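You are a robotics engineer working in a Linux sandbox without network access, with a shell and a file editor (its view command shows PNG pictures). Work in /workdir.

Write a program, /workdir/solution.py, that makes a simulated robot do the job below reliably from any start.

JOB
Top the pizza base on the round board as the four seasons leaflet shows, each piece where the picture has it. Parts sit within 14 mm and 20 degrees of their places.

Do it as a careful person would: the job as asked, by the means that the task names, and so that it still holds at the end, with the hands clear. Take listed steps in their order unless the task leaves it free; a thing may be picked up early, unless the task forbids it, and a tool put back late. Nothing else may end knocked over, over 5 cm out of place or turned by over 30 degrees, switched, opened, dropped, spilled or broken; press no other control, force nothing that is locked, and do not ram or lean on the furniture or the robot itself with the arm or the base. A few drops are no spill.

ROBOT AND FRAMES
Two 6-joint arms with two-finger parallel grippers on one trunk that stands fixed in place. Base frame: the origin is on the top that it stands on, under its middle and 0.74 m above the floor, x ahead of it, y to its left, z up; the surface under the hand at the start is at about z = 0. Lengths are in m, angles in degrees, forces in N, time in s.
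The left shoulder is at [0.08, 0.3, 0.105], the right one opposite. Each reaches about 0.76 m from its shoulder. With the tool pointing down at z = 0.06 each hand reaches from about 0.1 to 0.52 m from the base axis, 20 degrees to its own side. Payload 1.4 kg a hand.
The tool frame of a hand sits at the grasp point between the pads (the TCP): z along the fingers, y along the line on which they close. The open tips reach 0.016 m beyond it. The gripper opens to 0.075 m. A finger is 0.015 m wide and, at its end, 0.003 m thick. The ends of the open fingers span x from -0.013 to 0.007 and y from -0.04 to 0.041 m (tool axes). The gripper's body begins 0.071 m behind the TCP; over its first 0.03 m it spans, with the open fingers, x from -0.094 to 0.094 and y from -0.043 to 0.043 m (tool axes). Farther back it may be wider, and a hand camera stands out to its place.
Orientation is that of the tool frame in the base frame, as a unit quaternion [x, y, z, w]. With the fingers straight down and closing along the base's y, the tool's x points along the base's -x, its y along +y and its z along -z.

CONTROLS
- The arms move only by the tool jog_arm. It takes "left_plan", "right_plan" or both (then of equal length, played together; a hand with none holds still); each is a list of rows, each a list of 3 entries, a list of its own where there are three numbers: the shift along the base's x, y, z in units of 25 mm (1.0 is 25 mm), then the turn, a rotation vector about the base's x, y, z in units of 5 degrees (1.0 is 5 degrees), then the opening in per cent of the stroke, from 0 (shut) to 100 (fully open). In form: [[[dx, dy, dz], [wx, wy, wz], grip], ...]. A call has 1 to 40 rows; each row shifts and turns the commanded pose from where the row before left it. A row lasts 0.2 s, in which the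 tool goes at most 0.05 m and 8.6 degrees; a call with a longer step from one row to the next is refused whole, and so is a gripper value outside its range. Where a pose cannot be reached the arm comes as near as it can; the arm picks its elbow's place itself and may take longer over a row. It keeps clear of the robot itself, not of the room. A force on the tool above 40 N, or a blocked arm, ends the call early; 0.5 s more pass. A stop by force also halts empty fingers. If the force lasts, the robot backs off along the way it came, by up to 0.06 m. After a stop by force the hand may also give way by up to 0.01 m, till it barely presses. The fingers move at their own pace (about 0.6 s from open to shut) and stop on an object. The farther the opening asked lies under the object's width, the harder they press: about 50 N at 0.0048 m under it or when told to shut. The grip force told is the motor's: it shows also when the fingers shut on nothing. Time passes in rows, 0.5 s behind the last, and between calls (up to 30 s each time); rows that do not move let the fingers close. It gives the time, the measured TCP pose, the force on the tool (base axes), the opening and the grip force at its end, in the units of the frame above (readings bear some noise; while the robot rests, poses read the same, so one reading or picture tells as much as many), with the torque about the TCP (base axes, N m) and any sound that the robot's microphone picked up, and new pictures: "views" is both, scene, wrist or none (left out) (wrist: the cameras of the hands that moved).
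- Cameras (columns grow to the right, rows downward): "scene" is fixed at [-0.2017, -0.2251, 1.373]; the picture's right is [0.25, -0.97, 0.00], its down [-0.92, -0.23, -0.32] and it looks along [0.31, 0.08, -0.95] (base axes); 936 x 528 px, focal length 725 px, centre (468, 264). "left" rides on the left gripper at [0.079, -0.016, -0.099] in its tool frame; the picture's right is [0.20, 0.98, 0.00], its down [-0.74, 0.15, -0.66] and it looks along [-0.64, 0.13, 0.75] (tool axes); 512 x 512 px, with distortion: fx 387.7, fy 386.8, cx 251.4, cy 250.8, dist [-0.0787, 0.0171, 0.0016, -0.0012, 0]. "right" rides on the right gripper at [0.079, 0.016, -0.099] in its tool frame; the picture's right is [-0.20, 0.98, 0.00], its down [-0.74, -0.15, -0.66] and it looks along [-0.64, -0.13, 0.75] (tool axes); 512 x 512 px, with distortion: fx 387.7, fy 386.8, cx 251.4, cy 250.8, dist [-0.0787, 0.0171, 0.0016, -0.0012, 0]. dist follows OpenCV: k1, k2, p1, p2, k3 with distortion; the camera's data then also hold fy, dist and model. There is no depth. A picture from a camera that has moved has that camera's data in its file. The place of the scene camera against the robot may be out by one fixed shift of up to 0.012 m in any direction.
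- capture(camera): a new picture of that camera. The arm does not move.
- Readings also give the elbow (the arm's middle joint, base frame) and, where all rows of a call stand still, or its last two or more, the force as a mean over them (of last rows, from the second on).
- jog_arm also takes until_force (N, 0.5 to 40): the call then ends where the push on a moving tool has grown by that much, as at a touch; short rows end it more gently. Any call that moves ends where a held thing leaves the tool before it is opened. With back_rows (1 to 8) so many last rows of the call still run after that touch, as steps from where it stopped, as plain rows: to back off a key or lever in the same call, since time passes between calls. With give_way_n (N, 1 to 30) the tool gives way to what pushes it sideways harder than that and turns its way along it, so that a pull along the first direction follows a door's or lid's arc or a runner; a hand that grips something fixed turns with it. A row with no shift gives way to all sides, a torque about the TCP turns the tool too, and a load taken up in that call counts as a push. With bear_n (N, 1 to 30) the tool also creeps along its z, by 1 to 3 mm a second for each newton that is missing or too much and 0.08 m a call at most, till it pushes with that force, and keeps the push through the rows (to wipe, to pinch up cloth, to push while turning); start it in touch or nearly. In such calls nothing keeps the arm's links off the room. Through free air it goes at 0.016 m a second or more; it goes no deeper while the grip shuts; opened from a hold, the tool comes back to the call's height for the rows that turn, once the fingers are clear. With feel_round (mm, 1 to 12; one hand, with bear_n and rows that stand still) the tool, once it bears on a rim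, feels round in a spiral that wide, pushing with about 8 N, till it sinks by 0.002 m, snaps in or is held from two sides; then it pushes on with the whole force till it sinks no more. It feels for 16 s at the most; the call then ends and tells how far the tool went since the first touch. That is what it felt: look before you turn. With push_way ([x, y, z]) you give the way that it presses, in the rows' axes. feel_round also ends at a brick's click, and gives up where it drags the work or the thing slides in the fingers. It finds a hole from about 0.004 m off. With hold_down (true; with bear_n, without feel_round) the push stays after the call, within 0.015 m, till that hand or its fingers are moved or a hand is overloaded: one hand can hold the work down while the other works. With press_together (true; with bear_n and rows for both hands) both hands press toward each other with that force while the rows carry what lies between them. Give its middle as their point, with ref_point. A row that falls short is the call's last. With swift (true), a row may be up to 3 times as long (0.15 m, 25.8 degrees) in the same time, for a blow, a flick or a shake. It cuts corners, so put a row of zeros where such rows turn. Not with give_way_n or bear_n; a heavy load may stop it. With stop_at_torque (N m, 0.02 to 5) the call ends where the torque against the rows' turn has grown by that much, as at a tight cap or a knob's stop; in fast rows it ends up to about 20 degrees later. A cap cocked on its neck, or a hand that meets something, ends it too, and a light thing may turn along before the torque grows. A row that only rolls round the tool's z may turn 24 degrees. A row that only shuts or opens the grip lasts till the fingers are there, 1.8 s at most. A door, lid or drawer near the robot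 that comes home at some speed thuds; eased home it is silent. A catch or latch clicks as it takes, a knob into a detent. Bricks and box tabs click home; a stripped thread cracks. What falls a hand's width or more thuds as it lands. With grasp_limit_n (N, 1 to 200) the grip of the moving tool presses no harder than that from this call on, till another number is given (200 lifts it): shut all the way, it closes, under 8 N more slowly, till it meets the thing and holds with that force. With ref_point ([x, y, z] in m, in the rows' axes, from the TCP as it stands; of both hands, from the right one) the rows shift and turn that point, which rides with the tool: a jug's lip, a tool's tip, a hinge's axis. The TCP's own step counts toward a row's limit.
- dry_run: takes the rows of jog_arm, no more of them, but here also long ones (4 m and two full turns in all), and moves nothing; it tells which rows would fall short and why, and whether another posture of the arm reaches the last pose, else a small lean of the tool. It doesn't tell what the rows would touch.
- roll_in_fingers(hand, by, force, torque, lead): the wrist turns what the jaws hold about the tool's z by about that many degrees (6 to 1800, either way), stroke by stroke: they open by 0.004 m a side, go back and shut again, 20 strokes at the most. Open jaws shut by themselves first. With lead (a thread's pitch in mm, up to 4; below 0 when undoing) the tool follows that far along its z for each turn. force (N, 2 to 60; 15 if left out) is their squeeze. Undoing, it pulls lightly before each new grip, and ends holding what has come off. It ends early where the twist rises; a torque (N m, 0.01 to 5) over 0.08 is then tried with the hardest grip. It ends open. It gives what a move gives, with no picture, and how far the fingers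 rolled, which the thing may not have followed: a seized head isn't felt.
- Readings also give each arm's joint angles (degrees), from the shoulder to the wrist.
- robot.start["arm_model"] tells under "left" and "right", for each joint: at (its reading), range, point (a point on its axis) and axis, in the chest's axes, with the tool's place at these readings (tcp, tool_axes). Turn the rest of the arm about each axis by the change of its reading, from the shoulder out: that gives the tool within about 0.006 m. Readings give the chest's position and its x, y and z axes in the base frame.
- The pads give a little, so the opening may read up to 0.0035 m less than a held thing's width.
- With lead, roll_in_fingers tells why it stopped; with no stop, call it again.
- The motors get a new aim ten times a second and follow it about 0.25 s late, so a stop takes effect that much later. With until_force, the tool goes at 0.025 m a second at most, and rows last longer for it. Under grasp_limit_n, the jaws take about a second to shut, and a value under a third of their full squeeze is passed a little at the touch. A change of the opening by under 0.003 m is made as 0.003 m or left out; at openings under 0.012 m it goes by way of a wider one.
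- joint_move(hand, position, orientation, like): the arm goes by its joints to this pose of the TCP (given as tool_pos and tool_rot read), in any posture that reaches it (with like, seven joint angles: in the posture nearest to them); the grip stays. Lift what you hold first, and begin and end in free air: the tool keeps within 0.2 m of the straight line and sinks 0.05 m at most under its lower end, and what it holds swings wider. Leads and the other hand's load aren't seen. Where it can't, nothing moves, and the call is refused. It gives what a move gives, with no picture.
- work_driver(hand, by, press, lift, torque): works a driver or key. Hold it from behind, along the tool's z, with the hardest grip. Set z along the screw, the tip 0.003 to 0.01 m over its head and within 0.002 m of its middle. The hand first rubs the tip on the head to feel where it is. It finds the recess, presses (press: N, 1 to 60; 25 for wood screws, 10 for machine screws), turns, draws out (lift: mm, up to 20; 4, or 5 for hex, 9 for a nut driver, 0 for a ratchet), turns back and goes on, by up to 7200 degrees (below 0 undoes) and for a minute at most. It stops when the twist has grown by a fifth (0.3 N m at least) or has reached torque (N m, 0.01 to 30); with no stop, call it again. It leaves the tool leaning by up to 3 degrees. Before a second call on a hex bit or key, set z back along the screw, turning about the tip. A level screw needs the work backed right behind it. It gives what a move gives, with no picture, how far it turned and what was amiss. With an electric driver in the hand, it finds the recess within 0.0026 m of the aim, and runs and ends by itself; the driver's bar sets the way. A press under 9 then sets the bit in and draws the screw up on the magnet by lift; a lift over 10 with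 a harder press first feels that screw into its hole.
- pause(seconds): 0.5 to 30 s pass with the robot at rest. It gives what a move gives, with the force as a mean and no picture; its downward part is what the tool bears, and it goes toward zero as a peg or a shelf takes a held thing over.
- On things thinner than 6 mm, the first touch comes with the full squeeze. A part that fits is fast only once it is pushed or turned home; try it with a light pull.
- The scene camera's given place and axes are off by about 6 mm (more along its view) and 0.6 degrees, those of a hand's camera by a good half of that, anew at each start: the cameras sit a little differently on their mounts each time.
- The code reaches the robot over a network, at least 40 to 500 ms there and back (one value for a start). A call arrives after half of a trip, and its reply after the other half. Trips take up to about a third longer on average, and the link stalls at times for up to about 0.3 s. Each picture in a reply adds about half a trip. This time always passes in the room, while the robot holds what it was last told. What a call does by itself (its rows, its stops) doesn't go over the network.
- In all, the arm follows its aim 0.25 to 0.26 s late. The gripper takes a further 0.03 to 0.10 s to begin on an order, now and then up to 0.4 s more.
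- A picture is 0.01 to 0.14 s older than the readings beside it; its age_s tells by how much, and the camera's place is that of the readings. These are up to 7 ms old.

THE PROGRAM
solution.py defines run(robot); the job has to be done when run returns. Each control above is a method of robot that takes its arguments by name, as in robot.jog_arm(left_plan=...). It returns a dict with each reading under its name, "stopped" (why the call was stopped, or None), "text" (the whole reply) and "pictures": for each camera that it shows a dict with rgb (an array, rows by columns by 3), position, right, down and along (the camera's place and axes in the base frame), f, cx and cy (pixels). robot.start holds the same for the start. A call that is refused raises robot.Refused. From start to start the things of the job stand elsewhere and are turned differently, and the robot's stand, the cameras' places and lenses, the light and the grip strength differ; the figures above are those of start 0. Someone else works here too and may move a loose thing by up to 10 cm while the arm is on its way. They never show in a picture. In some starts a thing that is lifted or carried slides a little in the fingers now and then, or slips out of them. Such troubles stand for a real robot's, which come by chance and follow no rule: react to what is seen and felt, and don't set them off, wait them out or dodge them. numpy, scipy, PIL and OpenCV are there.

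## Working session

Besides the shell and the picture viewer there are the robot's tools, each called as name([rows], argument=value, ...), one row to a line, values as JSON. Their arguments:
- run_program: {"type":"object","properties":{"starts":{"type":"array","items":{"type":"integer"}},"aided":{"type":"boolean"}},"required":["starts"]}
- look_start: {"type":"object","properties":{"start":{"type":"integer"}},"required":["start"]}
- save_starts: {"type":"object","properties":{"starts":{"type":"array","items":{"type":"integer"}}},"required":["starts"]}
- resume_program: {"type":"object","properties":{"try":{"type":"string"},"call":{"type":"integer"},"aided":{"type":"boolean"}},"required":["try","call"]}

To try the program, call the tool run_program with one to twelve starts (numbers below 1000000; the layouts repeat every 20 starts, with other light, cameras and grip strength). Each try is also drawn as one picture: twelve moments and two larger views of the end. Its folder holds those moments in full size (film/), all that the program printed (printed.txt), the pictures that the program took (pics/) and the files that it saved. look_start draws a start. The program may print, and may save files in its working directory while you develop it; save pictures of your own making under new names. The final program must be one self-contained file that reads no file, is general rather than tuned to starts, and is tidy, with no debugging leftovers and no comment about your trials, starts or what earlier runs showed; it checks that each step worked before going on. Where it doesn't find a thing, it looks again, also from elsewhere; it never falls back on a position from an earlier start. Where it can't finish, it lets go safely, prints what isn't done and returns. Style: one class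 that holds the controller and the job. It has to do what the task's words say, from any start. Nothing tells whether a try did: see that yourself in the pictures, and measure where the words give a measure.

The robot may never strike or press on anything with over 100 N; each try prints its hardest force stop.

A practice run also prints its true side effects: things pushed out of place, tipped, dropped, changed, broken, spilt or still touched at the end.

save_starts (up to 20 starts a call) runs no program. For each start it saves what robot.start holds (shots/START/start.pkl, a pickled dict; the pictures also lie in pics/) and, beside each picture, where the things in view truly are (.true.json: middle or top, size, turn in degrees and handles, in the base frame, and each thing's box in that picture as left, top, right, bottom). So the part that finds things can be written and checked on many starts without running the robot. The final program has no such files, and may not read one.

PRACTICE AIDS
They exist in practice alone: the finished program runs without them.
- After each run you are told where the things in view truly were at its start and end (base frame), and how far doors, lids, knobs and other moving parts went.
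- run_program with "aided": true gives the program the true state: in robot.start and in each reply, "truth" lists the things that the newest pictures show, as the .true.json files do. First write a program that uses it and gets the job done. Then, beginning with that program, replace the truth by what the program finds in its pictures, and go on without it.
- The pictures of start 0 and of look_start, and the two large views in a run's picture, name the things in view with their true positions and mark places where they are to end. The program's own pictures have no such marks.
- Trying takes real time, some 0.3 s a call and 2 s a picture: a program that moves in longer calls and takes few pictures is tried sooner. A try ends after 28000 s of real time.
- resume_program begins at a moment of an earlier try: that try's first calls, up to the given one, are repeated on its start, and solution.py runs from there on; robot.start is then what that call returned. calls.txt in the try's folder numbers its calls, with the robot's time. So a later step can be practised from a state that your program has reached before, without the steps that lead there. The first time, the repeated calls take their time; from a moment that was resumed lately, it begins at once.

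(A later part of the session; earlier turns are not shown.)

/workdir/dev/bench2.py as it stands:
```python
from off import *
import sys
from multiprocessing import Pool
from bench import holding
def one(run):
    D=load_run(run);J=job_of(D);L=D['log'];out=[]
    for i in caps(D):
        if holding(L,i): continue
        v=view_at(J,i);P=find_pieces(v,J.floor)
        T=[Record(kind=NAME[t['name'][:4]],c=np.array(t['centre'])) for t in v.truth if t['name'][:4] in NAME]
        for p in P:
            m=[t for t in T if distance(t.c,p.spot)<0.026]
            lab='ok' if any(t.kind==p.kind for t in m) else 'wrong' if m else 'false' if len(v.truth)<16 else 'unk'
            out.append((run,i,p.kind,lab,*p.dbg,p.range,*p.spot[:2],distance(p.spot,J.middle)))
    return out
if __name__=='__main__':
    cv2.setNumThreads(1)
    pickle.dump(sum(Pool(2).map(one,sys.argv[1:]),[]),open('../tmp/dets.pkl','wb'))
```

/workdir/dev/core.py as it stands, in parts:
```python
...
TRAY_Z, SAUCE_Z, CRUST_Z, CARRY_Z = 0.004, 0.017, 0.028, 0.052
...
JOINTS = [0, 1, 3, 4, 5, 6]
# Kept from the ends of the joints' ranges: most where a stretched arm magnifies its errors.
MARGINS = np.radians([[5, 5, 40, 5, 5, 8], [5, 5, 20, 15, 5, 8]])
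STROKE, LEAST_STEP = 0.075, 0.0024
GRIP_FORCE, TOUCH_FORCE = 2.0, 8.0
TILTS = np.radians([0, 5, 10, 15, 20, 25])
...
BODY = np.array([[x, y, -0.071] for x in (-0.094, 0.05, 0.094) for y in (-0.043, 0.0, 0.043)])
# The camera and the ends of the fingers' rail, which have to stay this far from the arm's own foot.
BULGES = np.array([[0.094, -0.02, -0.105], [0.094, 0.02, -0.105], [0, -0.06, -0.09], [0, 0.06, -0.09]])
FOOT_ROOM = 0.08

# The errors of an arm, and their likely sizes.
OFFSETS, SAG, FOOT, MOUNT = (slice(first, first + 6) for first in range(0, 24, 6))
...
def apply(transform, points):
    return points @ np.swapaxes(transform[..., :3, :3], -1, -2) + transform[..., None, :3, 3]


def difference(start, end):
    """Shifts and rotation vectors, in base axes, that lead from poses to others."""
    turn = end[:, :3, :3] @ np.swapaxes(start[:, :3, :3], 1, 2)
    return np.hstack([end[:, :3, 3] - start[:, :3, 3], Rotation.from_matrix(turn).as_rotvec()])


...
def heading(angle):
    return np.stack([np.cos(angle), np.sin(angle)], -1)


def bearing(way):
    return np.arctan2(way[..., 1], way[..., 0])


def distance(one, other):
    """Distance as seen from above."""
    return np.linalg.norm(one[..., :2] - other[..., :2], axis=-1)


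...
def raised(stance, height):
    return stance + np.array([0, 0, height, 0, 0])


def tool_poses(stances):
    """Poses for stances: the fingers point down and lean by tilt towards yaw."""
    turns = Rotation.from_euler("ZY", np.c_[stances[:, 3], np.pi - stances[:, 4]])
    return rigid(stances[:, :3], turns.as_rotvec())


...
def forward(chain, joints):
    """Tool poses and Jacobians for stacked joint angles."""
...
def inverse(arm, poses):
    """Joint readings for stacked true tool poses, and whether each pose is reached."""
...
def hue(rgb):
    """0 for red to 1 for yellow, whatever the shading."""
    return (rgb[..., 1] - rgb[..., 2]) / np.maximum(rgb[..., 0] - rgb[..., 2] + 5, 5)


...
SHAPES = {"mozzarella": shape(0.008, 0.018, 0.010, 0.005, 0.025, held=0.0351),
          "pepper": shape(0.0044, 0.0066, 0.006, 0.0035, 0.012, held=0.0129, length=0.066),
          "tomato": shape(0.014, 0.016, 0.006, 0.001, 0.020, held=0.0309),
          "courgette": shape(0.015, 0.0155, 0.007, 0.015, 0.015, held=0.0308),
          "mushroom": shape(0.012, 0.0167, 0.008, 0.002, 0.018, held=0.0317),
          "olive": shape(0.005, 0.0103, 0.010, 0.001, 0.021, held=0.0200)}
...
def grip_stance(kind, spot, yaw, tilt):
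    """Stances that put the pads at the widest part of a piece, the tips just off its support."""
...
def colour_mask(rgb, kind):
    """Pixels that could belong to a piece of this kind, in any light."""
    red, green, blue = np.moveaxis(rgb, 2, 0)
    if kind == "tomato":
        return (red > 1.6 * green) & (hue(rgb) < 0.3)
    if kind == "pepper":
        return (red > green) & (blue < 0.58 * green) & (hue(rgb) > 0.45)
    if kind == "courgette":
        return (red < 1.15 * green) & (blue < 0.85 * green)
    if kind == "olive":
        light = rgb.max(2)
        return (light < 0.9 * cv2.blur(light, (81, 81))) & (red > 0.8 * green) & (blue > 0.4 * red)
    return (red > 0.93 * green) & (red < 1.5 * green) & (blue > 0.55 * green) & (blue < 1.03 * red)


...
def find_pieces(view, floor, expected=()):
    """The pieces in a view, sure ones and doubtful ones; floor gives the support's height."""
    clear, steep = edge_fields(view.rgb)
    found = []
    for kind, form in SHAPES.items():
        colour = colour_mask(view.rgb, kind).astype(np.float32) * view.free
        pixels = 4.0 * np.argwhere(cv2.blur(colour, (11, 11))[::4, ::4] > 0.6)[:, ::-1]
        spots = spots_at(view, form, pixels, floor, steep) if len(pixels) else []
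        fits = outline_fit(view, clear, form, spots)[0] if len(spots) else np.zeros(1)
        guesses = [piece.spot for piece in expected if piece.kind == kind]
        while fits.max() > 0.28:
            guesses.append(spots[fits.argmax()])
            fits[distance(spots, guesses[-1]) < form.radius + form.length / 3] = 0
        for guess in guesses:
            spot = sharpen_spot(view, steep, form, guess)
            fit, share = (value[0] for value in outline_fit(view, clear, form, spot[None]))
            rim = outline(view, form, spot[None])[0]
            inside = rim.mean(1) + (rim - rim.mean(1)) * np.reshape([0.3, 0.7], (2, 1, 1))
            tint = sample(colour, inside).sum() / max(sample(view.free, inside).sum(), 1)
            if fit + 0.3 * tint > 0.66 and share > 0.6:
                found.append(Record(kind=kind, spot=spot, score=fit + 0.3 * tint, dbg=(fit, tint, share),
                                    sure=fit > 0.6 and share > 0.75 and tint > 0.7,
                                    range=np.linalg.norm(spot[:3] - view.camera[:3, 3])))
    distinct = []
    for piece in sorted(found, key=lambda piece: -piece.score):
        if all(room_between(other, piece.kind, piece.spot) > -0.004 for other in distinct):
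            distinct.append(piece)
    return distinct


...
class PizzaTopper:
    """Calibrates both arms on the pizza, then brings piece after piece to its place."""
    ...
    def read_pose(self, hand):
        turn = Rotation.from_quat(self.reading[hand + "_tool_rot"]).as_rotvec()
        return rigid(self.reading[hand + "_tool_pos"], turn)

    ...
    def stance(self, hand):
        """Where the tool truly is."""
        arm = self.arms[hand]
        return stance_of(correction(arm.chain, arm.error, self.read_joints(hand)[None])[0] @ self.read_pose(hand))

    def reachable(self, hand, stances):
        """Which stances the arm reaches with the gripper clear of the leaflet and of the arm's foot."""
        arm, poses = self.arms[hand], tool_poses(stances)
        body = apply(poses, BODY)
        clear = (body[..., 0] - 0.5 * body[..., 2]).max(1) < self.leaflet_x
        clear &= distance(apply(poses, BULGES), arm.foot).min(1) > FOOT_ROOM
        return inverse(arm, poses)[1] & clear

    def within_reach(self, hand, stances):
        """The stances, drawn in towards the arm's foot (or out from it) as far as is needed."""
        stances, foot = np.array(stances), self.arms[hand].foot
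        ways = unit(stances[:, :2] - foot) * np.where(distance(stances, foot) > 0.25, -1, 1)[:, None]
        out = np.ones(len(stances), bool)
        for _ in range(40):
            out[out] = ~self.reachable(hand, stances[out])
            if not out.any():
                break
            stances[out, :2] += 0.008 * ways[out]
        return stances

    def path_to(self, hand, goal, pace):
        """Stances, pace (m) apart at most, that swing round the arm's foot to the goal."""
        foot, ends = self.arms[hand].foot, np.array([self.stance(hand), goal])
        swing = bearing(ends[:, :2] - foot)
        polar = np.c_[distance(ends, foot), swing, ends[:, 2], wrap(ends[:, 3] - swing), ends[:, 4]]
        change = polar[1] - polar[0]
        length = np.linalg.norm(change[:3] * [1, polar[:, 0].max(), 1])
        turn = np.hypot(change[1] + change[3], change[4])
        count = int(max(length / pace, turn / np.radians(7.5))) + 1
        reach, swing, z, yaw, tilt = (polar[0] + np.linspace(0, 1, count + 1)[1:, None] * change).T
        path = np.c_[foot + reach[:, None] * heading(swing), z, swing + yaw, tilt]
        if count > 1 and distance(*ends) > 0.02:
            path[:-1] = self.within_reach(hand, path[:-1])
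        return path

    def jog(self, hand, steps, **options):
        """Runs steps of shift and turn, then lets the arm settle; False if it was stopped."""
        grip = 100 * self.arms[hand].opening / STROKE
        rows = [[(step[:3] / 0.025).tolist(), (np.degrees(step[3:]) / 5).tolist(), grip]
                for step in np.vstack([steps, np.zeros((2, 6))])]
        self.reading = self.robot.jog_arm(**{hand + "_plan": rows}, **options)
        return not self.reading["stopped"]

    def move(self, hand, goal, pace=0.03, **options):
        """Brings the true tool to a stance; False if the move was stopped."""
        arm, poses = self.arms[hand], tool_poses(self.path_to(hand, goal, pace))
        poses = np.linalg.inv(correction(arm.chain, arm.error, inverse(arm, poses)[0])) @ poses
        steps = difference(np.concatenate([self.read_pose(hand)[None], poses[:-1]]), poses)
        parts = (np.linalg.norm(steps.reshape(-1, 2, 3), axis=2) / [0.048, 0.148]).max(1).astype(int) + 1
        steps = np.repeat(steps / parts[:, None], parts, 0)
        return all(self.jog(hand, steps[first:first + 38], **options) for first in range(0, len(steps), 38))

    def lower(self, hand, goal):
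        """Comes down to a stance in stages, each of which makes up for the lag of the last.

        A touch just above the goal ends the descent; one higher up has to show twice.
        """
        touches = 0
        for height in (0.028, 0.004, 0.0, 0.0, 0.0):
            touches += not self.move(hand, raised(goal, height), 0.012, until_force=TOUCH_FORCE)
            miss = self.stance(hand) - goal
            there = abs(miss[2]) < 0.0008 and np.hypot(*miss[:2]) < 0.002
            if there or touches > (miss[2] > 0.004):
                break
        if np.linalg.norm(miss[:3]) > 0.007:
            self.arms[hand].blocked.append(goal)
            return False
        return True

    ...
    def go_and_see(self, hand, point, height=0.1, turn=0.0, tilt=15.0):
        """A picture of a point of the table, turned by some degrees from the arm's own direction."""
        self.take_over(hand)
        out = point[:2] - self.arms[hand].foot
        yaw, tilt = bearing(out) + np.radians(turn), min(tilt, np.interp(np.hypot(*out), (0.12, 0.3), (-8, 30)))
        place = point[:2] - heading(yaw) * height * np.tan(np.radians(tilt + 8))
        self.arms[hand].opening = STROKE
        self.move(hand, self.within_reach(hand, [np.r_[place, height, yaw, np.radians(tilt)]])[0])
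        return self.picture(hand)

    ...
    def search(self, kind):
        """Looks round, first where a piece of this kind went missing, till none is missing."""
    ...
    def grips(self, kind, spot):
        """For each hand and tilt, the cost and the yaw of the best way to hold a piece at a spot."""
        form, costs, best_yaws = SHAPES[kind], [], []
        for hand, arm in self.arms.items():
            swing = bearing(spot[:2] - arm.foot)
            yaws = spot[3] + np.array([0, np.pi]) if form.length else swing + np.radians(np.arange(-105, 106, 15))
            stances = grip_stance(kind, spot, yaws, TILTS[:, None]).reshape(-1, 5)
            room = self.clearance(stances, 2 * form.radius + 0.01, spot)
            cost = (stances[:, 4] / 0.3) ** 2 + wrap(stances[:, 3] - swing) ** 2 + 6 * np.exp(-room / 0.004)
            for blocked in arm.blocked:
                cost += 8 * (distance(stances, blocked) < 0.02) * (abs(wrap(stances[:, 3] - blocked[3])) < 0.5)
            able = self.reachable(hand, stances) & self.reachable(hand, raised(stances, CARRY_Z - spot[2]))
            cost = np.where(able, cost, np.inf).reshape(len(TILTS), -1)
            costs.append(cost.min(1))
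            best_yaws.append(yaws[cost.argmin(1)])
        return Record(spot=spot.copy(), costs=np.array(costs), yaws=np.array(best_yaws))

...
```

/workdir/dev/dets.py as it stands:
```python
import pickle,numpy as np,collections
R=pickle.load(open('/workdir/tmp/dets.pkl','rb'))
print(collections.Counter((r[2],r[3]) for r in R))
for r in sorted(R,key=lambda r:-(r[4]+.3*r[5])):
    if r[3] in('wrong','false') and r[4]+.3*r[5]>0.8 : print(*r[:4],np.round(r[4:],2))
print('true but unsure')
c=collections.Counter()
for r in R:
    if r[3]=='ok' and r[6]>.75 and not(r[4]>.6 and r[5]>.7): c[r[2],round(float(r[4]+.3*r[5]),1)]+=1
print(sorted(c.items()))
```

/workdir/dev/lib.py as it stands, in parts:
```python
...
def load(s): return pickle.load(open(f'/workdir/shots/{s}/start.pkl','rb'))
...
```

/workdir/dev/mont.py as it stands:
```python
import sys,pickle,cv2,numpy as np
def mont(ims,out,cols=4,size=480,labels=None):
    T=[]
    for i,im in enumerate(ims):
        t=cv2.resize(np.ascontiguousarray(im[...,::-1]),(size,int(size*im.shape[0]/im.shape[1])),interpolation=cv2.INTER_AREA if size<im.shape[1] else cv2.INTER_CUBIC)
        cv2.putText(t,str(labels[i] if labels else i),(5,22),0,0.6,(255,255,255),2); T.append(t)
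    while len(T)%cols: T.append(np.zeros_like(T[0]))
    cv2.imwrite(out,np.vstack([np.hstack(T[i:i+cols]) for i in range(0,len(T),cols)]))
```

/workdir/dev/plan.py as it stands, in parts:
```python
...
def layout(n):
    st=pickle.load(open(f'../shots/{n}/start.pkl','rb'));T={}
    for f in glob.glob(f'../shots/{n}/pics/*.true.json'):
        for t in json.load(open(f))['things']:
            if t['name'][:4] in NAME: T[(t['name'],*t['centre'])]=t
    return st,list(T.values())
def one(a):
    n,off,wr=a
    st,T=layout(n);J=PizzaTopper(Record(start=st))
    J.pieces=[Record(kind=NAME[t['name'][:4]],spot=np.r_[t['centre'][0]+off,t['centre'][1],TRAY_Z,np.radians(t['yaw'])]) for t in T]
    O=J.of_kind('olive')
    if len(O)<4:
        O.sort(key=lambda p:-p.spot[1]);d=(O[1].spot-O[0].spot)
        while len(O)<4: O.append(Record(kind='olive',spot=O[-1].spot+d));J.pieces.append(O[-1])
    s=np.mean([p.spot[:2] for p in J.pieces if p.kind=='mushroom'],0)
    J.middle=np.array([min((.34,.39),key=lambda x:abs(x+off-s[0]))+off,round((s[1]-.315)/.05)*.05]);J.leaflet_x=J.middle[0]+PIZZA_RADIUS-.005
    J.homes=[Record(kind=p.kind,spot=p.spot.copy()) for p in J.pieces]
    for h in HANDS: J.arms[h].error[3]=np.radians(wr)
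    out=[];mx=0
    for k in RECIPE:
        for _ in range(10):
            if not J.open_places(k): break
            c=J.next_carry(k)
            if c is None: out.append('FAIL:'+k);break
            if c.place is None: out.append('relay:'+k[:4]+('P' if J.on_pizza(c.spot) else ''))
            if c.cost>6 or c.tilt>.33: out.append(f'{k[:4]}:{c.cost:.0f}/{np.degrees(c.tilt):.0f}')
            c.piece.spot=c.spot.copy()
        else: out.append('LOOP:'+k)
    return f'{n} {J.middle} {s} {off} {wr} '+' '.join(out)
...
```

```bash
cd /workdir/dev; python - <<'E'
s=open('core.py').read()
s=s.replace("""# Kept from the ends of the joints' ranges: most where a stretched arm magnifies its errors.
MARGINS = np.radians([[5, 5, 40, 5, 5, 8], [5, 5, 20, 15, 5, 8]])
""","""ELBOW, WRIST = 2, 3
# Kept from both ends of the joints' ranges; a stretched arm magnifies its errors.
MARGINS = np.radians([[5, 5, 32, 5, 5, 6], [5, 5, 20, 6, 5, 6]])
""")
s=s.replace('''    def reachable(self, hand, stances):
        """Which stances the arm reaches with the gripper clear of the leaflet and of the arm's foot."""
        arm, poses = self.arms[hand], tool_poses(stances)
        body = apply(poses, BODY)
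        clear = (body[..., 0] - 0.5 * body[..., 2]).max(1) < self.leaflet_x
        clear &= distance(apply(poses, BULGES), arm.foot).min(1) > FOOT_ROOM
        return inverse(arm, poses)[1] & clear
''','''    def strain(self, hand, stances):
        """How near to the joints' ends stances are; infinite if out of reach or too near the leaflet or the foot."""
        arm, poses = self.arms[hand], tool_poses(stances)
        joints, able = inverse(arm, poses)
        body = apply(poses, BODY)
        able &= (body[..., 0] - 0.5 * body[..., 2]).max(1) < self.leaflet_x
        able &= distance(apply(poses, BULGES), arm.foot).min(1) > FOOT_ROOM
        bend = joints[:, ELBOW] - arm.low[ELBOW]
        play = arm.high[WRIST] - joints[:, WRIST] - max(arm.error[OFFSETS][WRIST], 0)
        return np.where(able & (play > 0), 5 * np.exp(-bend / 0.09) + 8 * np.exp(-play / 0.05), np.inf)
''')
s=s.replace("out[out] = ~self.reachable(hand, stances[out])","out[out] = self.strain(hand, stances[out]) > limit")
s=s.replace("def within_reach(self, hand, stances):","def within_reach(self, hand, stances, limit):")
s=s.replace("path[:-1] = self.within_reach(hand, path[:-1])","path[:-1] = self.within_reach(hand, path[:-1], 8)")
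s=s.replace("self.within_reach(hand, [np.r_[place, height, yaw, np.radians(tilt)]])[0]","self.within_reach(hand, [np.r_[place, height, yaw, np.radians(tilt)]], 2)[0]")
s=s.replace("""            able = self.reachable(hand, stances) & self.reachable(hand, raised(stances, CARRY_Z - spot[2]))
            cost = np.where(able, cost, np.inf).reshape(len(TILTS), -1)
""","""            cost += np.maximum(self.strain(hand, stances), self.strain(hand, raised(stances, CARRY_Z - spot[2])))
            cost = cost.reshape(len(TILTS), -1)
""")
open('core.py','w').write(s)
p=open('plan.py').read()
p=p.replace("round((s[1]-.315)/.05)*.05])","min(.05,round((s[1]-.315)/.05)*.05)])")
open('plan.py','w').write(p)
E
grep -n reachable core.py; time python plan.py; python plan.py 5 10 13 18
```

```text
0 [ 0.34 -0.1 ] [0.34 0.21] 0 0 pepp:3/20 toma:6/25
1 [0.34 0.  ] [0.34 0.32] 0 0 
2 [ 0.34 -0.1 ] [0.34 0.21] 0 0 pepp:3/20 toma:6/25
3 [0.34 0.  ] [0.34 0.32] 0 0 
4 [0.39 0.05] [0.39 0.37] 0 0 cour:6/25
5 [ 0.34 -0.1 ] [0.34 0.21] 0 0 FAIL:pepper toma:6/25
6 [0.34 0.  ] [0.34 0.32] 0 0 
7 [ 0.34 -0.1 ] [0.34 0.21] 0 0 pepp:3/20 toma:6/25
8 [0.34 0.  ] [0.34 0.32] 0 0 
9 [ 0.34 -0.1 ] [0.34 0.21] 0 0 pepp:3/20 toma:6/25
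10 [ 0.39 -0.05] [0.4  0.26] 0 0 pepp:6/25 pepp:11/25 toma:6/25
11 [ 0.34 -0.05] [0.34 0.28] 0 0 pepp:6/20 pepp:5/20
12 [ 0.34 -0.05] [0.34 0.26] 0 0 pepp:6/20 pepp:6/20
13 [ 0.39 -0.15] [0.39 0.17] 0 0 pepp:5/20 relay:pepp toma:7/25 toma:7/25 relay:toma
14 [0.39 0.  ] [0.4  0.32] 0 0 pepp:5/20 pepp:5/20 toma:4/20 cour:4/20
15 [ 0.39 -0.1 ] [0.4  0.21] 0 0 pepp:5/25 pepp:4/20 toma:3/20 toma:12/25
16 [0.39 0.  ] [0.39 0.32] 0 0 pepp:5/20 pepp:5/20 toma:4/20 cour:4/20
17 [0.34 0.  ] [0.34 0.32] 0 0 
18 [0.39 0.05] [0.39 0.4 ] 0 0 cour:6/25
19 [ 0.39 -0.15] [0.4  0.17] 0 0 pepp:5/20 relay:pepp toma:7/25 toma:7/25 relay:toma mush:3/20
5 [ 0.36 -0.1 ] [0.36 0.21] 0.015 -6 pepp:7/15 FAIL:pepper toma:7/25
5 [ 0.33 -0.1 ] [0.33 0.21] -0.015 -6 pepp:6/15 pepp:8/10 FAIL:pepper toma:6/20
5 [ 0.36 -0.1 ] [0.36 0.21] 0.015 6 FAIL:pepper toma:7/25
5 [ 0.33 -0.1 ] [0.33 0.21] -0.015 6 FAIL:pepper toma:5/20
10 [ 0.41 -0.05] [0.41 0.26] 0.015 -6 relay:peppP pepp:15/10 relay:peppP pepp:15/10 pepp:4/20 toma:3/20 toma:7/25 toma:6/20
10 [ 0.38 -0.05] [0.38 0.26] -0.015 -6 pepp:5/25 pepp:8/25 toma:6/20
10 [ 0.41 -0.05] [0.41 0.26] 0.015 6 relay:peppP pepp:14/5 relay:peppP pepp:14/5 toma:7/25
10 [ 0.38 -0.05] [0.38 0.26] -0.015 6 pepp:5/25 pepp:8/25 toma:5/20
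13 [ 0.41 -0.15] [0.41 0.17] 0.015 -6 pepp:3/20 pepp:7/25 relay:pepp pepp:6/0 toma:10/25 relay:toma relay:toma mush:3/20
13 [ 0.38 -0.15] [0.38 0.17] -0.015 -6 pepp:5/20 relay:pepp toma:5/25 toma:7/25 relay:toma
13 [ 0.41 -0.15] [0.41 0.17] 0.015 6 pepp:6/20 relay:pepp toma:10/25 relay:toma relay:toma mush:3/20
13 [ 0.38 -0.15] [0.38 0.17] -0.015 6 pepp:10/25 toma:5/25 toma:6/20 relay:toma
18 [0.41 0.05] [0.41 0.4 ] 0.015 -6 pepp:4/20 pepp:4/20 cour:3/20 cour:7/25 cour:6/20
18 [0.38 0.05] [0.38 0.4 ] -0.015 -6 cour:6/20
18 [0.41 0.05] [0.41 0.4 ] 0.015 6 cour:7/25
18 [0.38 0.05] [0.38 0.4 ] -0.015 6 cour:5/20
real	0m47.392s
user	1m29.470s
sys	0m0.217s
```

```bash
cd /workdir/dev; cat > x.py <<'E'
from plan import *
for n in range(20):
    st,T=layout(n);P=[t for t in T if 'pepp' in t['name']]
    f=np.array([.06,.3]);t=min(P,key=lambda t:distance(np.array(t['centre']),f));c=np.array(t['centre'])
    Q=[t for t in T if t['centre'][1]<0];g=np.array([.06,-.3]);u=min(Q,key=lambda t:distance(np.array(t['centre']),g))
    print(n,c,t['yaw'],round(distance(c,f),3),round(np.degrees(bearing(c[:2]-f))),'|',u['name'],u['centre'],round(distance(np.array(u['centre']),g),3))
st,T=layout(5);J=PizzaTopper(Record(start=st))
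for t in T:
    if 'pepp' in t['name']:
        spot=np.r_[t['centre'][:2],TRAY_Z,np.radians(t['yaw'])]
        S=grip_stance('pepper',spot,spot[3]+np.array([0,np.pi]),TILTS[:,None]).reshape(-1,5)
        print(spot,distance(apply(tool_poses(S),BULGES),J.arms['left'].foot).min(1).reshape(-1,2).T*1e3,inverse(J.arms['left'],tool_poses(S))[1].reshape(-1,2).T,sep='\n')
E
python x.py; grep -n "pepper" ../runs/017_start5/dev.txt | head; ls ../runs | head -30
```

```text
0 [0.21 0.27 0.01] -90.0 0.152 -10 | mozzarella ball [0.199, -0.42, 0.017] 0.184
1 [0.21 0.26 0.01] -90.0 0.156 -16 | mozzarella ball [0.202, -0.347, 0.017] 0.15
2 [0.21 0.27 0.01] -90.0 0.152 -10 | mozzarella ball [0.202, -0.433, 0.017] 0.195
3 [0.21 0.26 0.01] -90.0 0.156 -16 | mozzarella ball [0.2, -0.363, 0.017] 0.154
4 [0.26 0.31 0.01] -89.0 0.198 2 | mozzarella ball [0.25, -0.323, 0.017] 0.191
5 [0.21 0.27 0.01] -90.0 0.152 -10 | mozzarella ball [0.214, -0.426, 0.017] 0.199
6 [0.21 0.26 0.01] -90.0 0.156 -16 | mozzarella ball [0.205, -0.326, 0.017] 0.147
7 [0.21 0.27 0.01] -90.0 0.152 -10 | mozzarella ball [0.219, -0.457, 0.017] 0.223
8 [0.21 0.26 0.01] -90.0 0.156 -16 | mozzarella ball [0.197, -0.349, 0.017] 0.145
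9 [0.21 0.27 0.01] -90.0 0.152 -10 | mozzarella ball [0.208, -0.447, 0.017] 0.209
10 [0.26 0.32 0.01] -90.0 0.201 7 | mozzarella ball [0.232, -0.393, 0.017] 0.196
11 [0.21 0.34 0.01] -90.0 0.15 14 | mozzarella ball [0.201, -0.386, 0.017] 0.165
12 [0.21 0.32 0.01] -90.0 0.152 9 | mozzarella ball [0.22, -0.412, 0.017] 0.195
13 [0.26 0.23 0.01] -91.0 0.211 -19 | black olive [0.312, -0.428, 0.015] 0.283
14 [0.26 0.26 0.01] -90.0 0.205 -12 | mozzarella ball [0.274, -0.365, 0.017] 0.224
15 [0.26 0.27 0.01] -90.0 0.202 -8 | mozzarella ball [0.259, -0.449, 0.017] 0.249
16 [0.26 0.26 0.01] -90.0 0.202 -12 | mozzarella ball [0.242, -0.358, 0.017] 0.191
17 [0.21 0.26 0.01] -90.0 0.156 -16 | mozzarella ball [0.203, -0.354, 0.017] 0.153
18 [0.26 0.34 0.01] -89.0 0.202 12 | mozzarella ball [0.261, -0.285, 0.017] 0.202
19 [0.26 0.22 0.01] -90.0 0.214 -21 | mozzarella ball [0.245, -0.466, 0.017] 0.249
[ 0.21  0.27  0.   -1.57]
[[ 93.16  91.19  90.06  89.82  90.43  91.82]
 [ 94.31  97.42 101.22 105.61 110.44 115.58]]
[[ True  True  True  True  True  True]
 [ True  True  True  True  True False]]
[ 0.21  0.16  0.   -1.57]
[[137.98 134.94 132.73 131.23 130.34 129.91]
 [170.39 178.06 185.85 193.65 201.41 209.04]]
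[[ True  True  True  True  True  True]
 [False False False False False False]]
[ 0.27  0.27  0.   -1.57]
[[146.91 145.66 144.96 144.81 145.19 146.06]
 [147.64 149.64 152.15 155.1  158.43 162.05]]
[[ True  True  True  True  True  True]
 [ True  True  True  True  True  True]]
1:64 cal [359. -98.] 648 cpu 23 {'mozzarella': 1, 'pepper': 4, 'tomato': 3, 'courgette': 3, 'mushroom': 3, 'olive': 4}
5:102 [85] g12.8/3.8x1 pepper right  [280. 159.] 3.2 [20. 90.  0.] -> pepp [-1.3  1.2] 1.14
6:118 [103] g12.6/5.4x1 pepper right  [226. 159.] 3.0 [15. 90. 90.] -> pepp [ 1.1 -4.5] 1.09
7:135 [119] g12.8/4.6x1 pepper left  [225. 275.] 3.3 [  5. -89.   0.] -> pepp [0.5 0.8] 1.17
8:153 [136] g12.6/5.4x1 pepper left  [280. 275.] 2.9 [  5. -91. -90.] -> pepp [ 1.5 -0.6] 1.16
002_start9
003_start13
004_start0
005_start0
005_start13
005_start18
005_start4
006_start0
006_start18
007_start0
008_start0
008_start13
008_start18
008_start4
009_start18
010_start18
011_start18
012_start18
013_start18
014_start18
015_start18
016_start18
017_start1
017_start2
017_start3
017_start5
017_start6
017_start7
018_start3
019_start1
```

```bash
cd /workdir; cat > solution.py <<'E'
import sys,pickle,re
sys.path.insert(0,'/workdir/dev')
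from core import *
def run(robot):
    J=PizzaTopper(robot);out=[]
    for h in ('left','right'):
      arm=J.arms[h];J.reading=robot.start
      for sw in ((0,) if h=='right' else (0,-15)):
        for z in (0.024,0.07):
          for yaw in (-110,-90,-75,-60,-45,-30,-15,0,15,30,45,60,75,90,110):
            for tilt in (0,10,20):
                a=np.radians(sw);R=np.r_[0.3,0.25,np.arange(0.215,0.085,-0.004)]
                S=np.array([[*(arm.foot+r*heading(a)),z,a+np.radians(yaw),np.radians(tilt)] for r in R])
                poses=tool_poses(S);steps=difference(np.concatenate([J.read_pose(h)[None],poses[:-1]]),poses)
                rows=[[(x[:3]/0.025).tolist(),(np.degrees(x[3:])/5).tolist(),60] for x in steps]
                t=robot.dry_run(**{h+'_plan':rows})['text']
                out.append((h,sw,z,yaw,tilt,R,t))
    pickle.dump(out,open('/workdir/tmp/dry.pkl','wb'));print(out[0][-1][:600]);print(out[22][-1][:600])
E
```

```text
(no output)
```

run_program(starts=[6], aided=true)

```text
start 6: the program ran to its end; ended at 18 s after 270 calls; force stops 0; side effects: none; picture: runs/022_start6/film.png
truly, at the start (base frame, m): mozzarella ball middle [0.205, -0.326, 0.017], turned -93.0 degrees; yellow pepper strip middle [0.21, 0.373, 0.01], turned -90.0 degrees; yellow pepper strip middle [0.21, 0.257, 0.01], turned -90.0 degrees; yellow pepper strip middle [0.265, 0.373, 0.01], turned -90.0 degrees; yellow pepper strip middle [0.265, 0.257, 0.01], turned -90.0 degrees; tomato half middle [0.425, 0.39, 0.014], turned -90.0 degrees; tomato half middle [0.425, 0.315, 0.014], turned -90.0 degrees; tomato half middle [0.425, 0.24, 0.014], turned -90.0 degrees; courgette round middle [0.399, -0.26, 0.012], turned -93.0 degrees;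 courgette round middle [0.395, -0.335, 0.012], turned -93.0 degrees; courgette round middle [0.391, -0.41, 0.012], turned -93.0 degrees; mushroom cap middle [0.345, 0.39, 0.013], turned -90.0 degrees; mushroom cap middle [0.345, 0.315, 0.013], turned -90.0 degrees; mushroom cap middle [0.345, 0.24, 0.013], turned -90.0 degrees; black olive middle [0.299, -0.243, 0.015], turned -93.0 degrees; black olive middle [0.296, -0.301, 0.015], turned -93.0 degrees
truly, at the end (base frame, m): mozzarella ball middle [0.205, -0.326, 0.017], turned -93.0 degrees; yellow pepper strip middle [0.21, 0.373, 0.01], turned -90.0 degrees; yellow pepper strip middle [0.21, 0.257, 0.01], turned -90.0 degrees; yellow pepper strip middle [0.265, 0.373, 0.01], turned -90.0 degrees; yellow pepper strip middle [0.265, 0.257, 0.01], turned -90.0 degrees; tomato half middle [0.425, 0.39, 0.014], turned -90.0 degrees; tomato half middle [0.425, 0.315, 0.014], turned -90.0 degrees; tomato half middle [0.425, 0.24, 0.014], turned -90.0 degrees; courgette round middle [0.399, -0.26, 0.012], turned -93.0 degrees; courgette round middle [0.395, -0.335, 0.012], turned -93.0 degrees; courgette round middle [0.391, -0.41, 0.012], turned -93.0 degrees; mushroom cap middle [0.345, 0.39, 0.013], turned -90.0 degrees; mushroom cap middle [0.345, 0.315, 0.013], turned -90.0 degrees; mushroom cap middle [0.345, 0.24, 0.013], turned -90.0 degrees; black olive middle [0.299, -0.243, 0.015], turned -93.0 degrees; black olive middle [0.296, -0.301, 0.015], turned -93.0 degrees
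left hand would fall short: row 23, 24, 25, 26, 27, 28, 29, 30, 31, 32, 33, 34, 35 (row 23: the arm would meet the robot's body; short by 0.005 m and 0.0 degrees; no clear posture reaches the last pose from here)
left hand would fall short: row 12, 13, 14, 15, 16, 17, 18, 19, 20, 21, 22, 23, 24, 25, 26, 27, 28, 29, 30, 31, 32, 33, 34, 35 (row 12: the arm would meet the robot's body; short by 0.005 m and 0.0 degrees; no clear posture reaches the last pose from here)
```

```bash
cd /workdir/dev; cat > x.py <<'E'
from off import *
import re
O=pickle.load(open('../tmp/dry.pkl','rb'));T={};rows=[]
for h,sw,z,yaw,tilt,R,t in O:
    m=re.search(r'\(row (\d+): ([^;]*); short by ([\d.]+)',t)
    if not m: v=' --'
    else:
        r=R[int(m[1])-1]+min(float(m[3]),.006);v=f'{r*1e3:3.0f}'+('' if 'meet' in m[2] else '*')
        if 'meet' in m[2]: rows.append((h,sw,z,yaw,tilt,r))
    T.setdefault((h,sw,z,tilt),[]).append(v.ljust(4))
print(' '*24,*[str(y).ljust(4) for y in (-110,-90,-75,-60,-45,-30,-15,0,15,30,45,60,75,90,110)])
for k,v in T.items(): print(str(k).ljust(24),*v)
pickle.dump(rows,open('../tmp/dry2.pkl','wb'))
E
python x.py
```

```text
                         -110 -90  -75  -60  -45  -30  -15  0    15   30   45   60   75   90   110 
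('left', 0, 0.024, 0)    140  129  128  119  123  155  163  163  133   --  101  119  129  131  140 
('left', 0, 0.024, 10)   141  131  132  128  132  168  182  184  152  116  114  128  133  132  140 
('left', 0, 0.024, 20)   139  132  133  133  121  178  200  200  172  121  124  135  136  132  137 
('left', 0, 0.07, 0)     133  123  124  116  103  130  140  135   99   --  101  116  125  125  133 
('left', 0, 0.07, 10)    130  124  129  124  109  148  164  163  116   93  107  123  129  125  129 
('left', 0, 0.07, 20)    127  125  133  132  119  160  184  186  144  100  115  129  132  125  125 
('left', -15, 0.024, 0)  140  129  128  119  124  156  164  162  133   --  103  120  130  132  141 
('left', -15, 0.024, 10) 141  131  132  128  133  167  183  184  152  116  115  129  134  133  140 
('left', -15, 0.024, 20) 139  132  133  133  121  179  201  200  172  119  125  135  136  133  138 
('left', -15, 0.07, 0)   133  124  124  116  105  131  139  135   92   --  103  117  125  125  133 
('left', -15, 0.07, 10)  130  125  128  124  109  149  164  162  112   93  109  124  129  126  129 
('left', -15, 0.07, 20)  127  125  133  132  118  161  185  186  141  101  116  129  132  125  125 
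('right', 0, 0.024, 0)   140  132  129  119  100   91  133  163  164  155  123  120  128  129  141 
('right', 0, 0.024, 10)  140  133  133  128  114  117  152  184  182  168  130  128  132  131  141 
('right', 0, 0.024, 20)  137  132  136  135  124  121  171  200  200  180  121  133  133  132  139 
('right', 0, 0.07, 0)    132  125  125  116  100   --  100  136  140  129  103  117  124  123  133 
('right', 0, 0.07, 10)   129  125  129  123  107   91  117  162  164  149  111  124  129  124  131 
('right', 0, 0.07, 20)   125  125  132  129  116   99  143  187  184  160  119  132  133  124  127 
```

```bash
cd /workdir/dev; python - <<'E'
s=open('core.py').read()
def rep(a,b):
    global s
    assert s.count(a)==1,(s.count(a),a)
    s=s.replace(a,b)
rep("""BULGES = np.array([[0.094, -0.02, -0.105], [0.094, 0.02, -0.105], [0, -0.06, -0.09], [0, 0.06, -0.09]])
FOOT_ROOM = 0.08
""","""BULGES = np.array([[x, side * y, z] for side in (-1, 1)
                   for x, y, z in ((0.087, 0.02, -0.115), (0.005, 0.052, -0.08), (-0.035, 0.052, -0.08))])
FOOT_ROOM = 0.073
""")
a=s.index("    def strain(self");b=s.index("    def within_reach")
s=s[:a]+'''    def strain(self, hand, stances):
        """A cost that grows as the elbow nears straight, the wrist its end or the gripper the arm's foot.

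        It is infinite for stances that are out of reach or touch the leaflet.
        """
        arm, poses = self.arms[hand], tool_poses(stances)
        joints, able = inverse(arm, poses)
        body = apply(poses, BODY)
        left = np.array([joints[:, ELBOW] - arm.low[ELBOW],
                         arm.high[WRIST] - joints[:, WRIST] - max(arm.error[OFFSETS][WRIST], 0),
                         distance(apply(forward(arm.chain, joints)[0], BULGES), arm.foot).min(1) - FOOT_ROOM])
        able &= (left.min(0) > 0) & ((body[..., 0] - 0.5 * body[..., 2]).max(1) < self.leaflet_x)
        return np.where(able, np.dot([5, 8, 15], np.exp(-left / [[0.09], [0.05], [0.004]])), np.inf)

'''+s[b:]
rep('''        """Brings the true tool to a stance; False if the move was stopped."""''','''        """Brings the true tool to a stance; False if it was stopped or didn't get near."""''')
rep('''        return all(self.jog(hand, steps[first:first + 38], **options) for first in range(0, len(steps), 38))
''','''        free = all(self.jog(hand, steps[first:first + 38], **options) for first in range(0, len(steps), 38))
        return free and np.linalg.norm((self.stance(hand) - goal)[:3]) < 0.015
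''')
rep('''            if there or touches > (miss[2] > 0.004):
''','''            if there or touches > (miss[2] > 0.004) or np.hypot(*miss[:2]) > 0.015:
''')
# colours
rep('''        return (red > green) & (blue < 0.58 * green) & (hue(rgb) > 0.45)
''','''        return (red > green) & (blue < np.where(red > 250, 0.75, 0.58) * green) & (hue(rgb) > 0.45)
''')
rep('''        return (red < 1.15 * green) & (blue < 0.85 * green)
''','''        return (red < 1.2 * green) & (blue < 0.85 * green) & (hue(rgb) > 0.66)
''')
rep('''    return (red > 0.93 * green) & (red < 1.5 * green) & (blue > 0.55 * green) & (blue < 1.03 * red)
''','''    pale = (red > 0.93 * green) & (red < 1.5 * green) & (blue > 0.55 * green) & (blue < 1.03 * red)
    return pale & ((hue(rgb) < 0.72) | (blue > 0.8 * green))
''')
rep("sure=fit > 0.6 and share > 0.75 and tint > 0.7,","sure=fit > 0.6 and share > 0.75 and (tint > 0.7 or fit + 0.3 * tint > 0.92),")
open('core.py','w').write(s)
E
cat > x.py <<'E'
from off import *
R=pickle.load(open('../tmp/dry2.pkl','rb'));out={}
for h,sw,z,yaw,tilt,r in R:
    if h!='left' or sw or z>.03: continue
    S=np.array([[r,0,z,np.radians(yaw),np.radians(tilt)]]);out.setdefault(tilt,[]).append(round(distance(apply(tool_poses(S),BULGES),np.zeros(2)).min()*1e3))
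print(out)
E
python x.py; python plan.py 0 11 8 6; python bench2.py 017_start1 017_start2 017_start5 017_start7 019_start1 019_start3 019_start6 019_start9 && python dets.py | head -60
```

```text
{0: [81, 77, 77, 75, 67, 74, 74, 79, 44, 54, 75, 78, 79, 81], 10: [85, 81, 77, 74, 74, 75, 75, 81, 45, 38, 66, 74, 78, 82, 84], 20: [89, 80, 77, 72, 63, 77, 79, 81, 51, 44, 66, 74, 79, 80, 87]}
0 [ 0.36 -0.1 ] [0.36 0.21] 0.015 -6 pepp:4/20 pepp:7/15 toma:7/25
0 [ 0.33 -0.1 ] [0.33 0.21] -0.015 -6 pepp:3/20 FAIL:pepper toma:6/20
0 [ 0.36 -0.1 ] [0.36 0.21] 0.015 6 pepp:3/20 toma:7/25
0 [ 0.33 -0.1 ] [0.33 0.21] -0.015 6 toma:5/20
11 [ 0.36 -0.05] [0.36 0.28] 0.015 -6 pepp:7/25 pepp:7/25 toma:5/20
11 [ 0.33 -0.05] [0.33 0.28] -0.015 -6 pepp:5/20 FAIL:pepper
11 [ 0.36 -0.05] [0.36 0.28] 0.015 6 pepp:7/20 pepp:7/25 toma:4/20
11 [ 0.33 -0.05] [0.33 0.28] -0.015 6 pepp:5/20 pepp:5/20
8 [0.36 0.  ] [0.36 0.32] 0.015 -6 
8 [0.33 0.  ] [0.33 0.32] -0.015 -6 FAIL:mozzarella pepp:14/0
8 [0.36 0.  ] [0.36 0.32] 0.015 6 
8 [0.33 0.  ] [0.33 0.32] -0.015 6 
6 [0.36 0.  ] [0.36 0.32] 0.015 -6 
6 [0.33 0.  ] [0.33 0.32] -0.015 -6 FAIL:mozzarella pepp:14/0
6 [0.36 0.  ] [0.36 0.32] 0.015 6 
6 [0.33 0.  ] [0.33 0.32] -0.015 6 
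Counter({('pepper', 'ok'): 418, ('courgette', 'ok'): 281, ('tomato', 'ok'): 271, ('mushroom', 'ok'): 261, ('olive', 'ok'): 155, ('olive', 'unk'): 150, ('mozzarella', 'ok'): 110, ('tomato', 'unk'): 100, ('pepper', 'unk'): 86, ('mushroom', 'unk'): 37, ('mozzarella', 'wrong'): 24, ('mozzarella', 'unk'): 24, ('mushroom', 'wrong'): 11, ('tomato', 'wrong'): 6, ('courgette', 'unk'): 2, ('olive', 'wrong'): 1, ('pepper', 'wrong'): 1})
019_start3 82 mushroom wrong [0.8  1.   1.   0.29 0.35 0.01 0.01]
019_start6 329 mozzarella wrong [0.8  1.   0.62 0.27 0.32 0.39 0.39]
019_start9 261 mozzarella wrong [0.77 1.   0.69 0.21 0.4  0.25 0.36]
017_start2 107 mushroom wrong [ 0.77  1.    1.    0.3   0.36 -0.09  0.02]
017_start5 7 mozzarella wrong [0.76 1.   1.   0.35 0.36 0.14 0.23]
019_start9 384 mushroom wrong [ 0.76  1.    1.    0.28  0.36 -0.09  0.01]
019_start1 48 mozzarella wrong [0.74 1.   1.   0.29 0.34 0.23 0.23]
019_start1 390 mushroom wrong [0.74 1.   1.   0.27 0.35 0.01 0.01]
017_start1 48 mozzarella wrong [0.74 1.   1.   0.29 0.34 0.23 0.23]
017_start2 97 mushroom wrong [ 0.74  1.    1.    0.23  0.35 -0.09  0.01]
017_start5 64 mozzarella wrong [0.74 0.99 1.   0.31 0.35 0.29 0.39]
017_start5 52 mozzarella wrong [0.74 1.   1.   0.34 0.35 0.21 0.31]
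019_start6 292 mushroom wrong [0.73 1.   1.   0.3  0.33 0.01 0.01]
017_start5 104 mozzarella wrong [0.72 0.99 1.   0.31 0.36 0.29 0.39]
017_start7 103 mozzarella wrong [0.74 0.93 0.69 0.3  0.35 0.28 0.38]
019_start3 48 mozzarella wrong [0.72 1.   1.   0.28 0.34 0.23 0.23]
019_start9 101 mozzarella wrong [0.74 0.94 1.   0.31 0.34 0.28 0.38]
017_start2 48 mozzarella wrong [0.71 1.   0.72 0.32 0.35 0.21 0.31]
019_start9 118 mushroom wrong [ 0.71  0.99  0.62  0.24  0.35 -0.08  0.02]
019_start6 48 mozzarella wrong [0.71 1.   1.   0.25 0.32 0.24 0.23]
017_start7 50 mozzarella wrong [0.69 1.   1.   0.31 0.35 0.2  0.31]
017_start2 135 mozzarella wrong [0.7  0.89 1.   0.31 0.34 0.28 0.38]
017_start7 48 mozzarella wrong [0.68 0.95 0.78 0.34 0.35 0.13 0.23]
019_start6 46 mozzarella wrong [0.66 0.98 1.   0.34 0.32 0.23 0.23]
017_start2 46 mozzarella wrong [0.65 0.97 0.78 0.34 0.35 0.13 0.23]
019_start9 46 mozzarella wrong [0.67 0.91 1.   0.34 0.34 0.13 0.23]
019_start6 48 mozzarella wrong [0.64 1.01 0.78 0.31 0.33 0.31 0.31]
017_start2 404 mozzarella wrong [ 0.68  0.81  0.62  0.27  0.3  -0.01  0.1 ]
019_start3 189 mushroom wrong [ 0.62  1.    0.66  0.22  0.35 -0.01  0.01]
019_start1 48 mozzarella wrong [0.61 0.89 0.62 0.34 0.34 0.3  0.31]
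017_start7 396 mozzarella wrong [ 0.63  0.83  0.75  0.28  0.3  -0.01  0.1 ]
019_start9 384 mozzarella wrong [0.57 0.99 0.72 0.31 0.31 0.01 0.11]
true but unsure
[(('mushroom', 0.8), 1), (('mushroom', 0.9), 2), (('olive', 1.0), 6), (('olive', 1.1), 1), (('pepper', 0.7), 4), (('pepper', 0.8), 9), (('pepper', 0.9), 6), (('pepper', 1.0), 8), (('pepper', 1.1), 1), (('tomato', 0.7), 2), (('tomato', 0.8), 12), (('tomato', 0.9), 7)]
```

```bash
cd /workdir/dev; cat > x.py <<'E'
from off import *
R=[r for r in pickle.load(open('../tmp/dry2.pkl','rb')) if r[2]<.03]
S=np.array([[r,0,z,np.radians(yaw),np.radians(tilt)] for h,sw,z,yaw,tilt,r in R]);side=np.array([1 if r[0]=='left' else -1 for r in R]);P=tool_poses(S)
def res(x):
    out=[]
    for s in (1,-1):
        B=np.array([[x[0],s*x[1],x[2]]]+[[a,k*b,c] for k in(1,-1) for a,b,c in ((x[3],x[4],x[5]),(x[6],x[7],x[5]))])
        out.append(distance(apply(P,B),np.zeros(2)).min(1))
    return np.where(side>0,*out)-x[8]
f=least_squares(res,[.1,-.02,-.115,.01,.06,-.08,-.035,.06,.066],loss='soft_l1',f_scale=.002);print(f.x*1e3,np.abs(f.fun).max(),f.fun.std())
print((f.fun*1e3).round()[:44])
D=pickle.load(open('../tmp/dets.pkl','rb'))
for r in sorted(D,key=lambda r:-(r[4]+.3*r[5])):
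    if r[3]=='unk' and r[2]!='olive' and r[4]+.3*r[5]>0.84 and r[6]>.75: print(*r[:4],np.round(r[4:],2))
E
python x.py | head -60
```

```text
[  84.03  -17.83 -128.45   -5.66   57.52  -54.99 -198.55  181.19   78.07] 0.017156508699224124 0.005696577663087006
[ 7. 13. 17. -6. -4. -2. -1. -2. -4.  1.  2.  0. -9. -2. -1. -0. -1. -0. -1. -2. -0.  3.  3.  1. -9. -7. -2. -2.  2.  0.  2.  2.  1.  2.  2. -0. -1. -1. -4. -3. -2.  7. 12. 15.]
017_start5 86 pepper unk [0.81 1.   0.81 0.29 0.22 0.3  0.42]
017_start5 388 mushroom unk [ 0.71  1.    1.    0.27  0.37 -0.09  0.01]
017_start5 352 pepper unk [ 0.66  0.87  0.81  0.29  0.44 -0.1   0.09]
019_start1 156 pepper unk [ 0.6   0.85  0.78  0.3   0.23 -0.08  0.14]
019_start9 5 pepper unk [0.61 0.81 0.81 0.31 0.38 0.03 0.13]
```

```bash
cd /workdir/dev; cat > x.py <<'E'
from off import *
R=[r for r in pickle.load(open('../tmp/dry2.pkl','rb')) if r[2]<.03]
S=np.array([[r,0,z,np.radians(yaw),np.radians(tilt)] for h,sw,z,yaw,tilt,r in R]);side=np.array([1 if r[0]=='left' else -1 for r in R]);P=tool_poses(S)
def res(x):
    out=[]
    for s in (1,-1):
        B=np.array([[x[0],s*x[1],x[2]]]+[[a,k*b,c] for k in(1,-1) for a,b,c in ((x[3],x[4],x[5]),(x[6],x[4],x[5]))])
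        out.append(distance(apply(P,B),np.zeros(2)).min(1))
    return np.where(side>0,*out)-x[7]
f=least_squares(res,[.1,-.02,-.115,.01,.06,-.08,-.035,.066],bounds=([.07,-.04,-.14,-.01,.04,-.11,-.06,.05],[.12,0,-.09,.04,.1,-.05,0,.09]),loss='soft_l1',f_scale=.002);print(f.x*1e3,np.abs(f.fun).max(),f.fun.std())
print((f.fun*1e3).round()[:44])
D=pickle.load(open('../tmp/dets.pkl','rb'))
for k in SHAPES:
    for on in (0,1):
        s=[r[4]+.3*r[5] for r in D if r[2]==k and r[3]=='ok' and r[7]<.21 and r[6]>.75 and (r[10]<.148)==on]
        u=sorted(round(float(r[4]+.3*r[5]),2) for r in D if r[2]==k and r[3]!='ok' and r[6]>.75 and (r[10]<.148)==on)
        print(k,on,len(s),np.percentile(s,[0,3,10,50]) if s else '',u[-8:] if k!='olive' else u[:8])
E
python x.py | head -60
```

```text
[  86.76  -18.35 -128.91   -0.48   56.93  -55.01  -49.58   75.58] 0.011240349490355864 0.0026062443963638664
[-1.  1.  1. -4. -1.  2. -1. -1. -2.  0.  1. -0. -7.  1. -3.  0.  0.  1. -1. -2. -0.  3.  3.  1. -8. -6. -1.  1.  6. -2. -0.  0.  0.  1.  2.  0.  0.  1. -2.  0.  2. -1. -0. -1.]
mozzarella 0 22 [1.1  1.13 1.18 1.2 ] [1.02, 1.02, 1.02, 1.04, 1.04, 1.04, 1.04, 1.06]
mozzarella 1 33 [1.08 1.1  1.11 1.14] []
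pepper 0 58 [0.88 0.93 0.99 1.16] [0.69, 1.11]
pepper 1 81 [0.73 0.96 1.02 1.12] [0.79, 0.79, 0.8, 0.8, 0.81, 0.86, 0.86, 0.92]
tomato 0 30 [1.16 1.16 1.18 1.23] [0.73, 0.73, 0.74, 0.74, 0.74, 0.75, 0.77, 0.81]
tomato 1 37 [0.87 0.92 0.97 1.07] [0.66, 0.67, 0.67, 0.68, 0.68, 0.69]
courgette 0 29 [1.11 1.13 1.16 1.18] []
courgette 1 48 [1.04 1.06 1.1  1.17] [0.72]
mushroom 0 65 [1.12 1.13 1.15 1.19] [0.67]
mushroom 1 35 [1.07 1.09 1.11 1.19] [0.75, 1.01, 1.03, 1.04, 1.04, 1.06, 1.07, 1.1]
olive 0 38 [0.96 0.97 1.02 1.08] [0.67, 0.71, 0.92, 0.92, 0.93, 0.94, 0.96, 0.97]
olive 1 17 [0.95 0.98 1.03 1.09] [0.97, 0.99, 1.0, 1.02, 1.02, 1.02, 1.03, 1.03]
```

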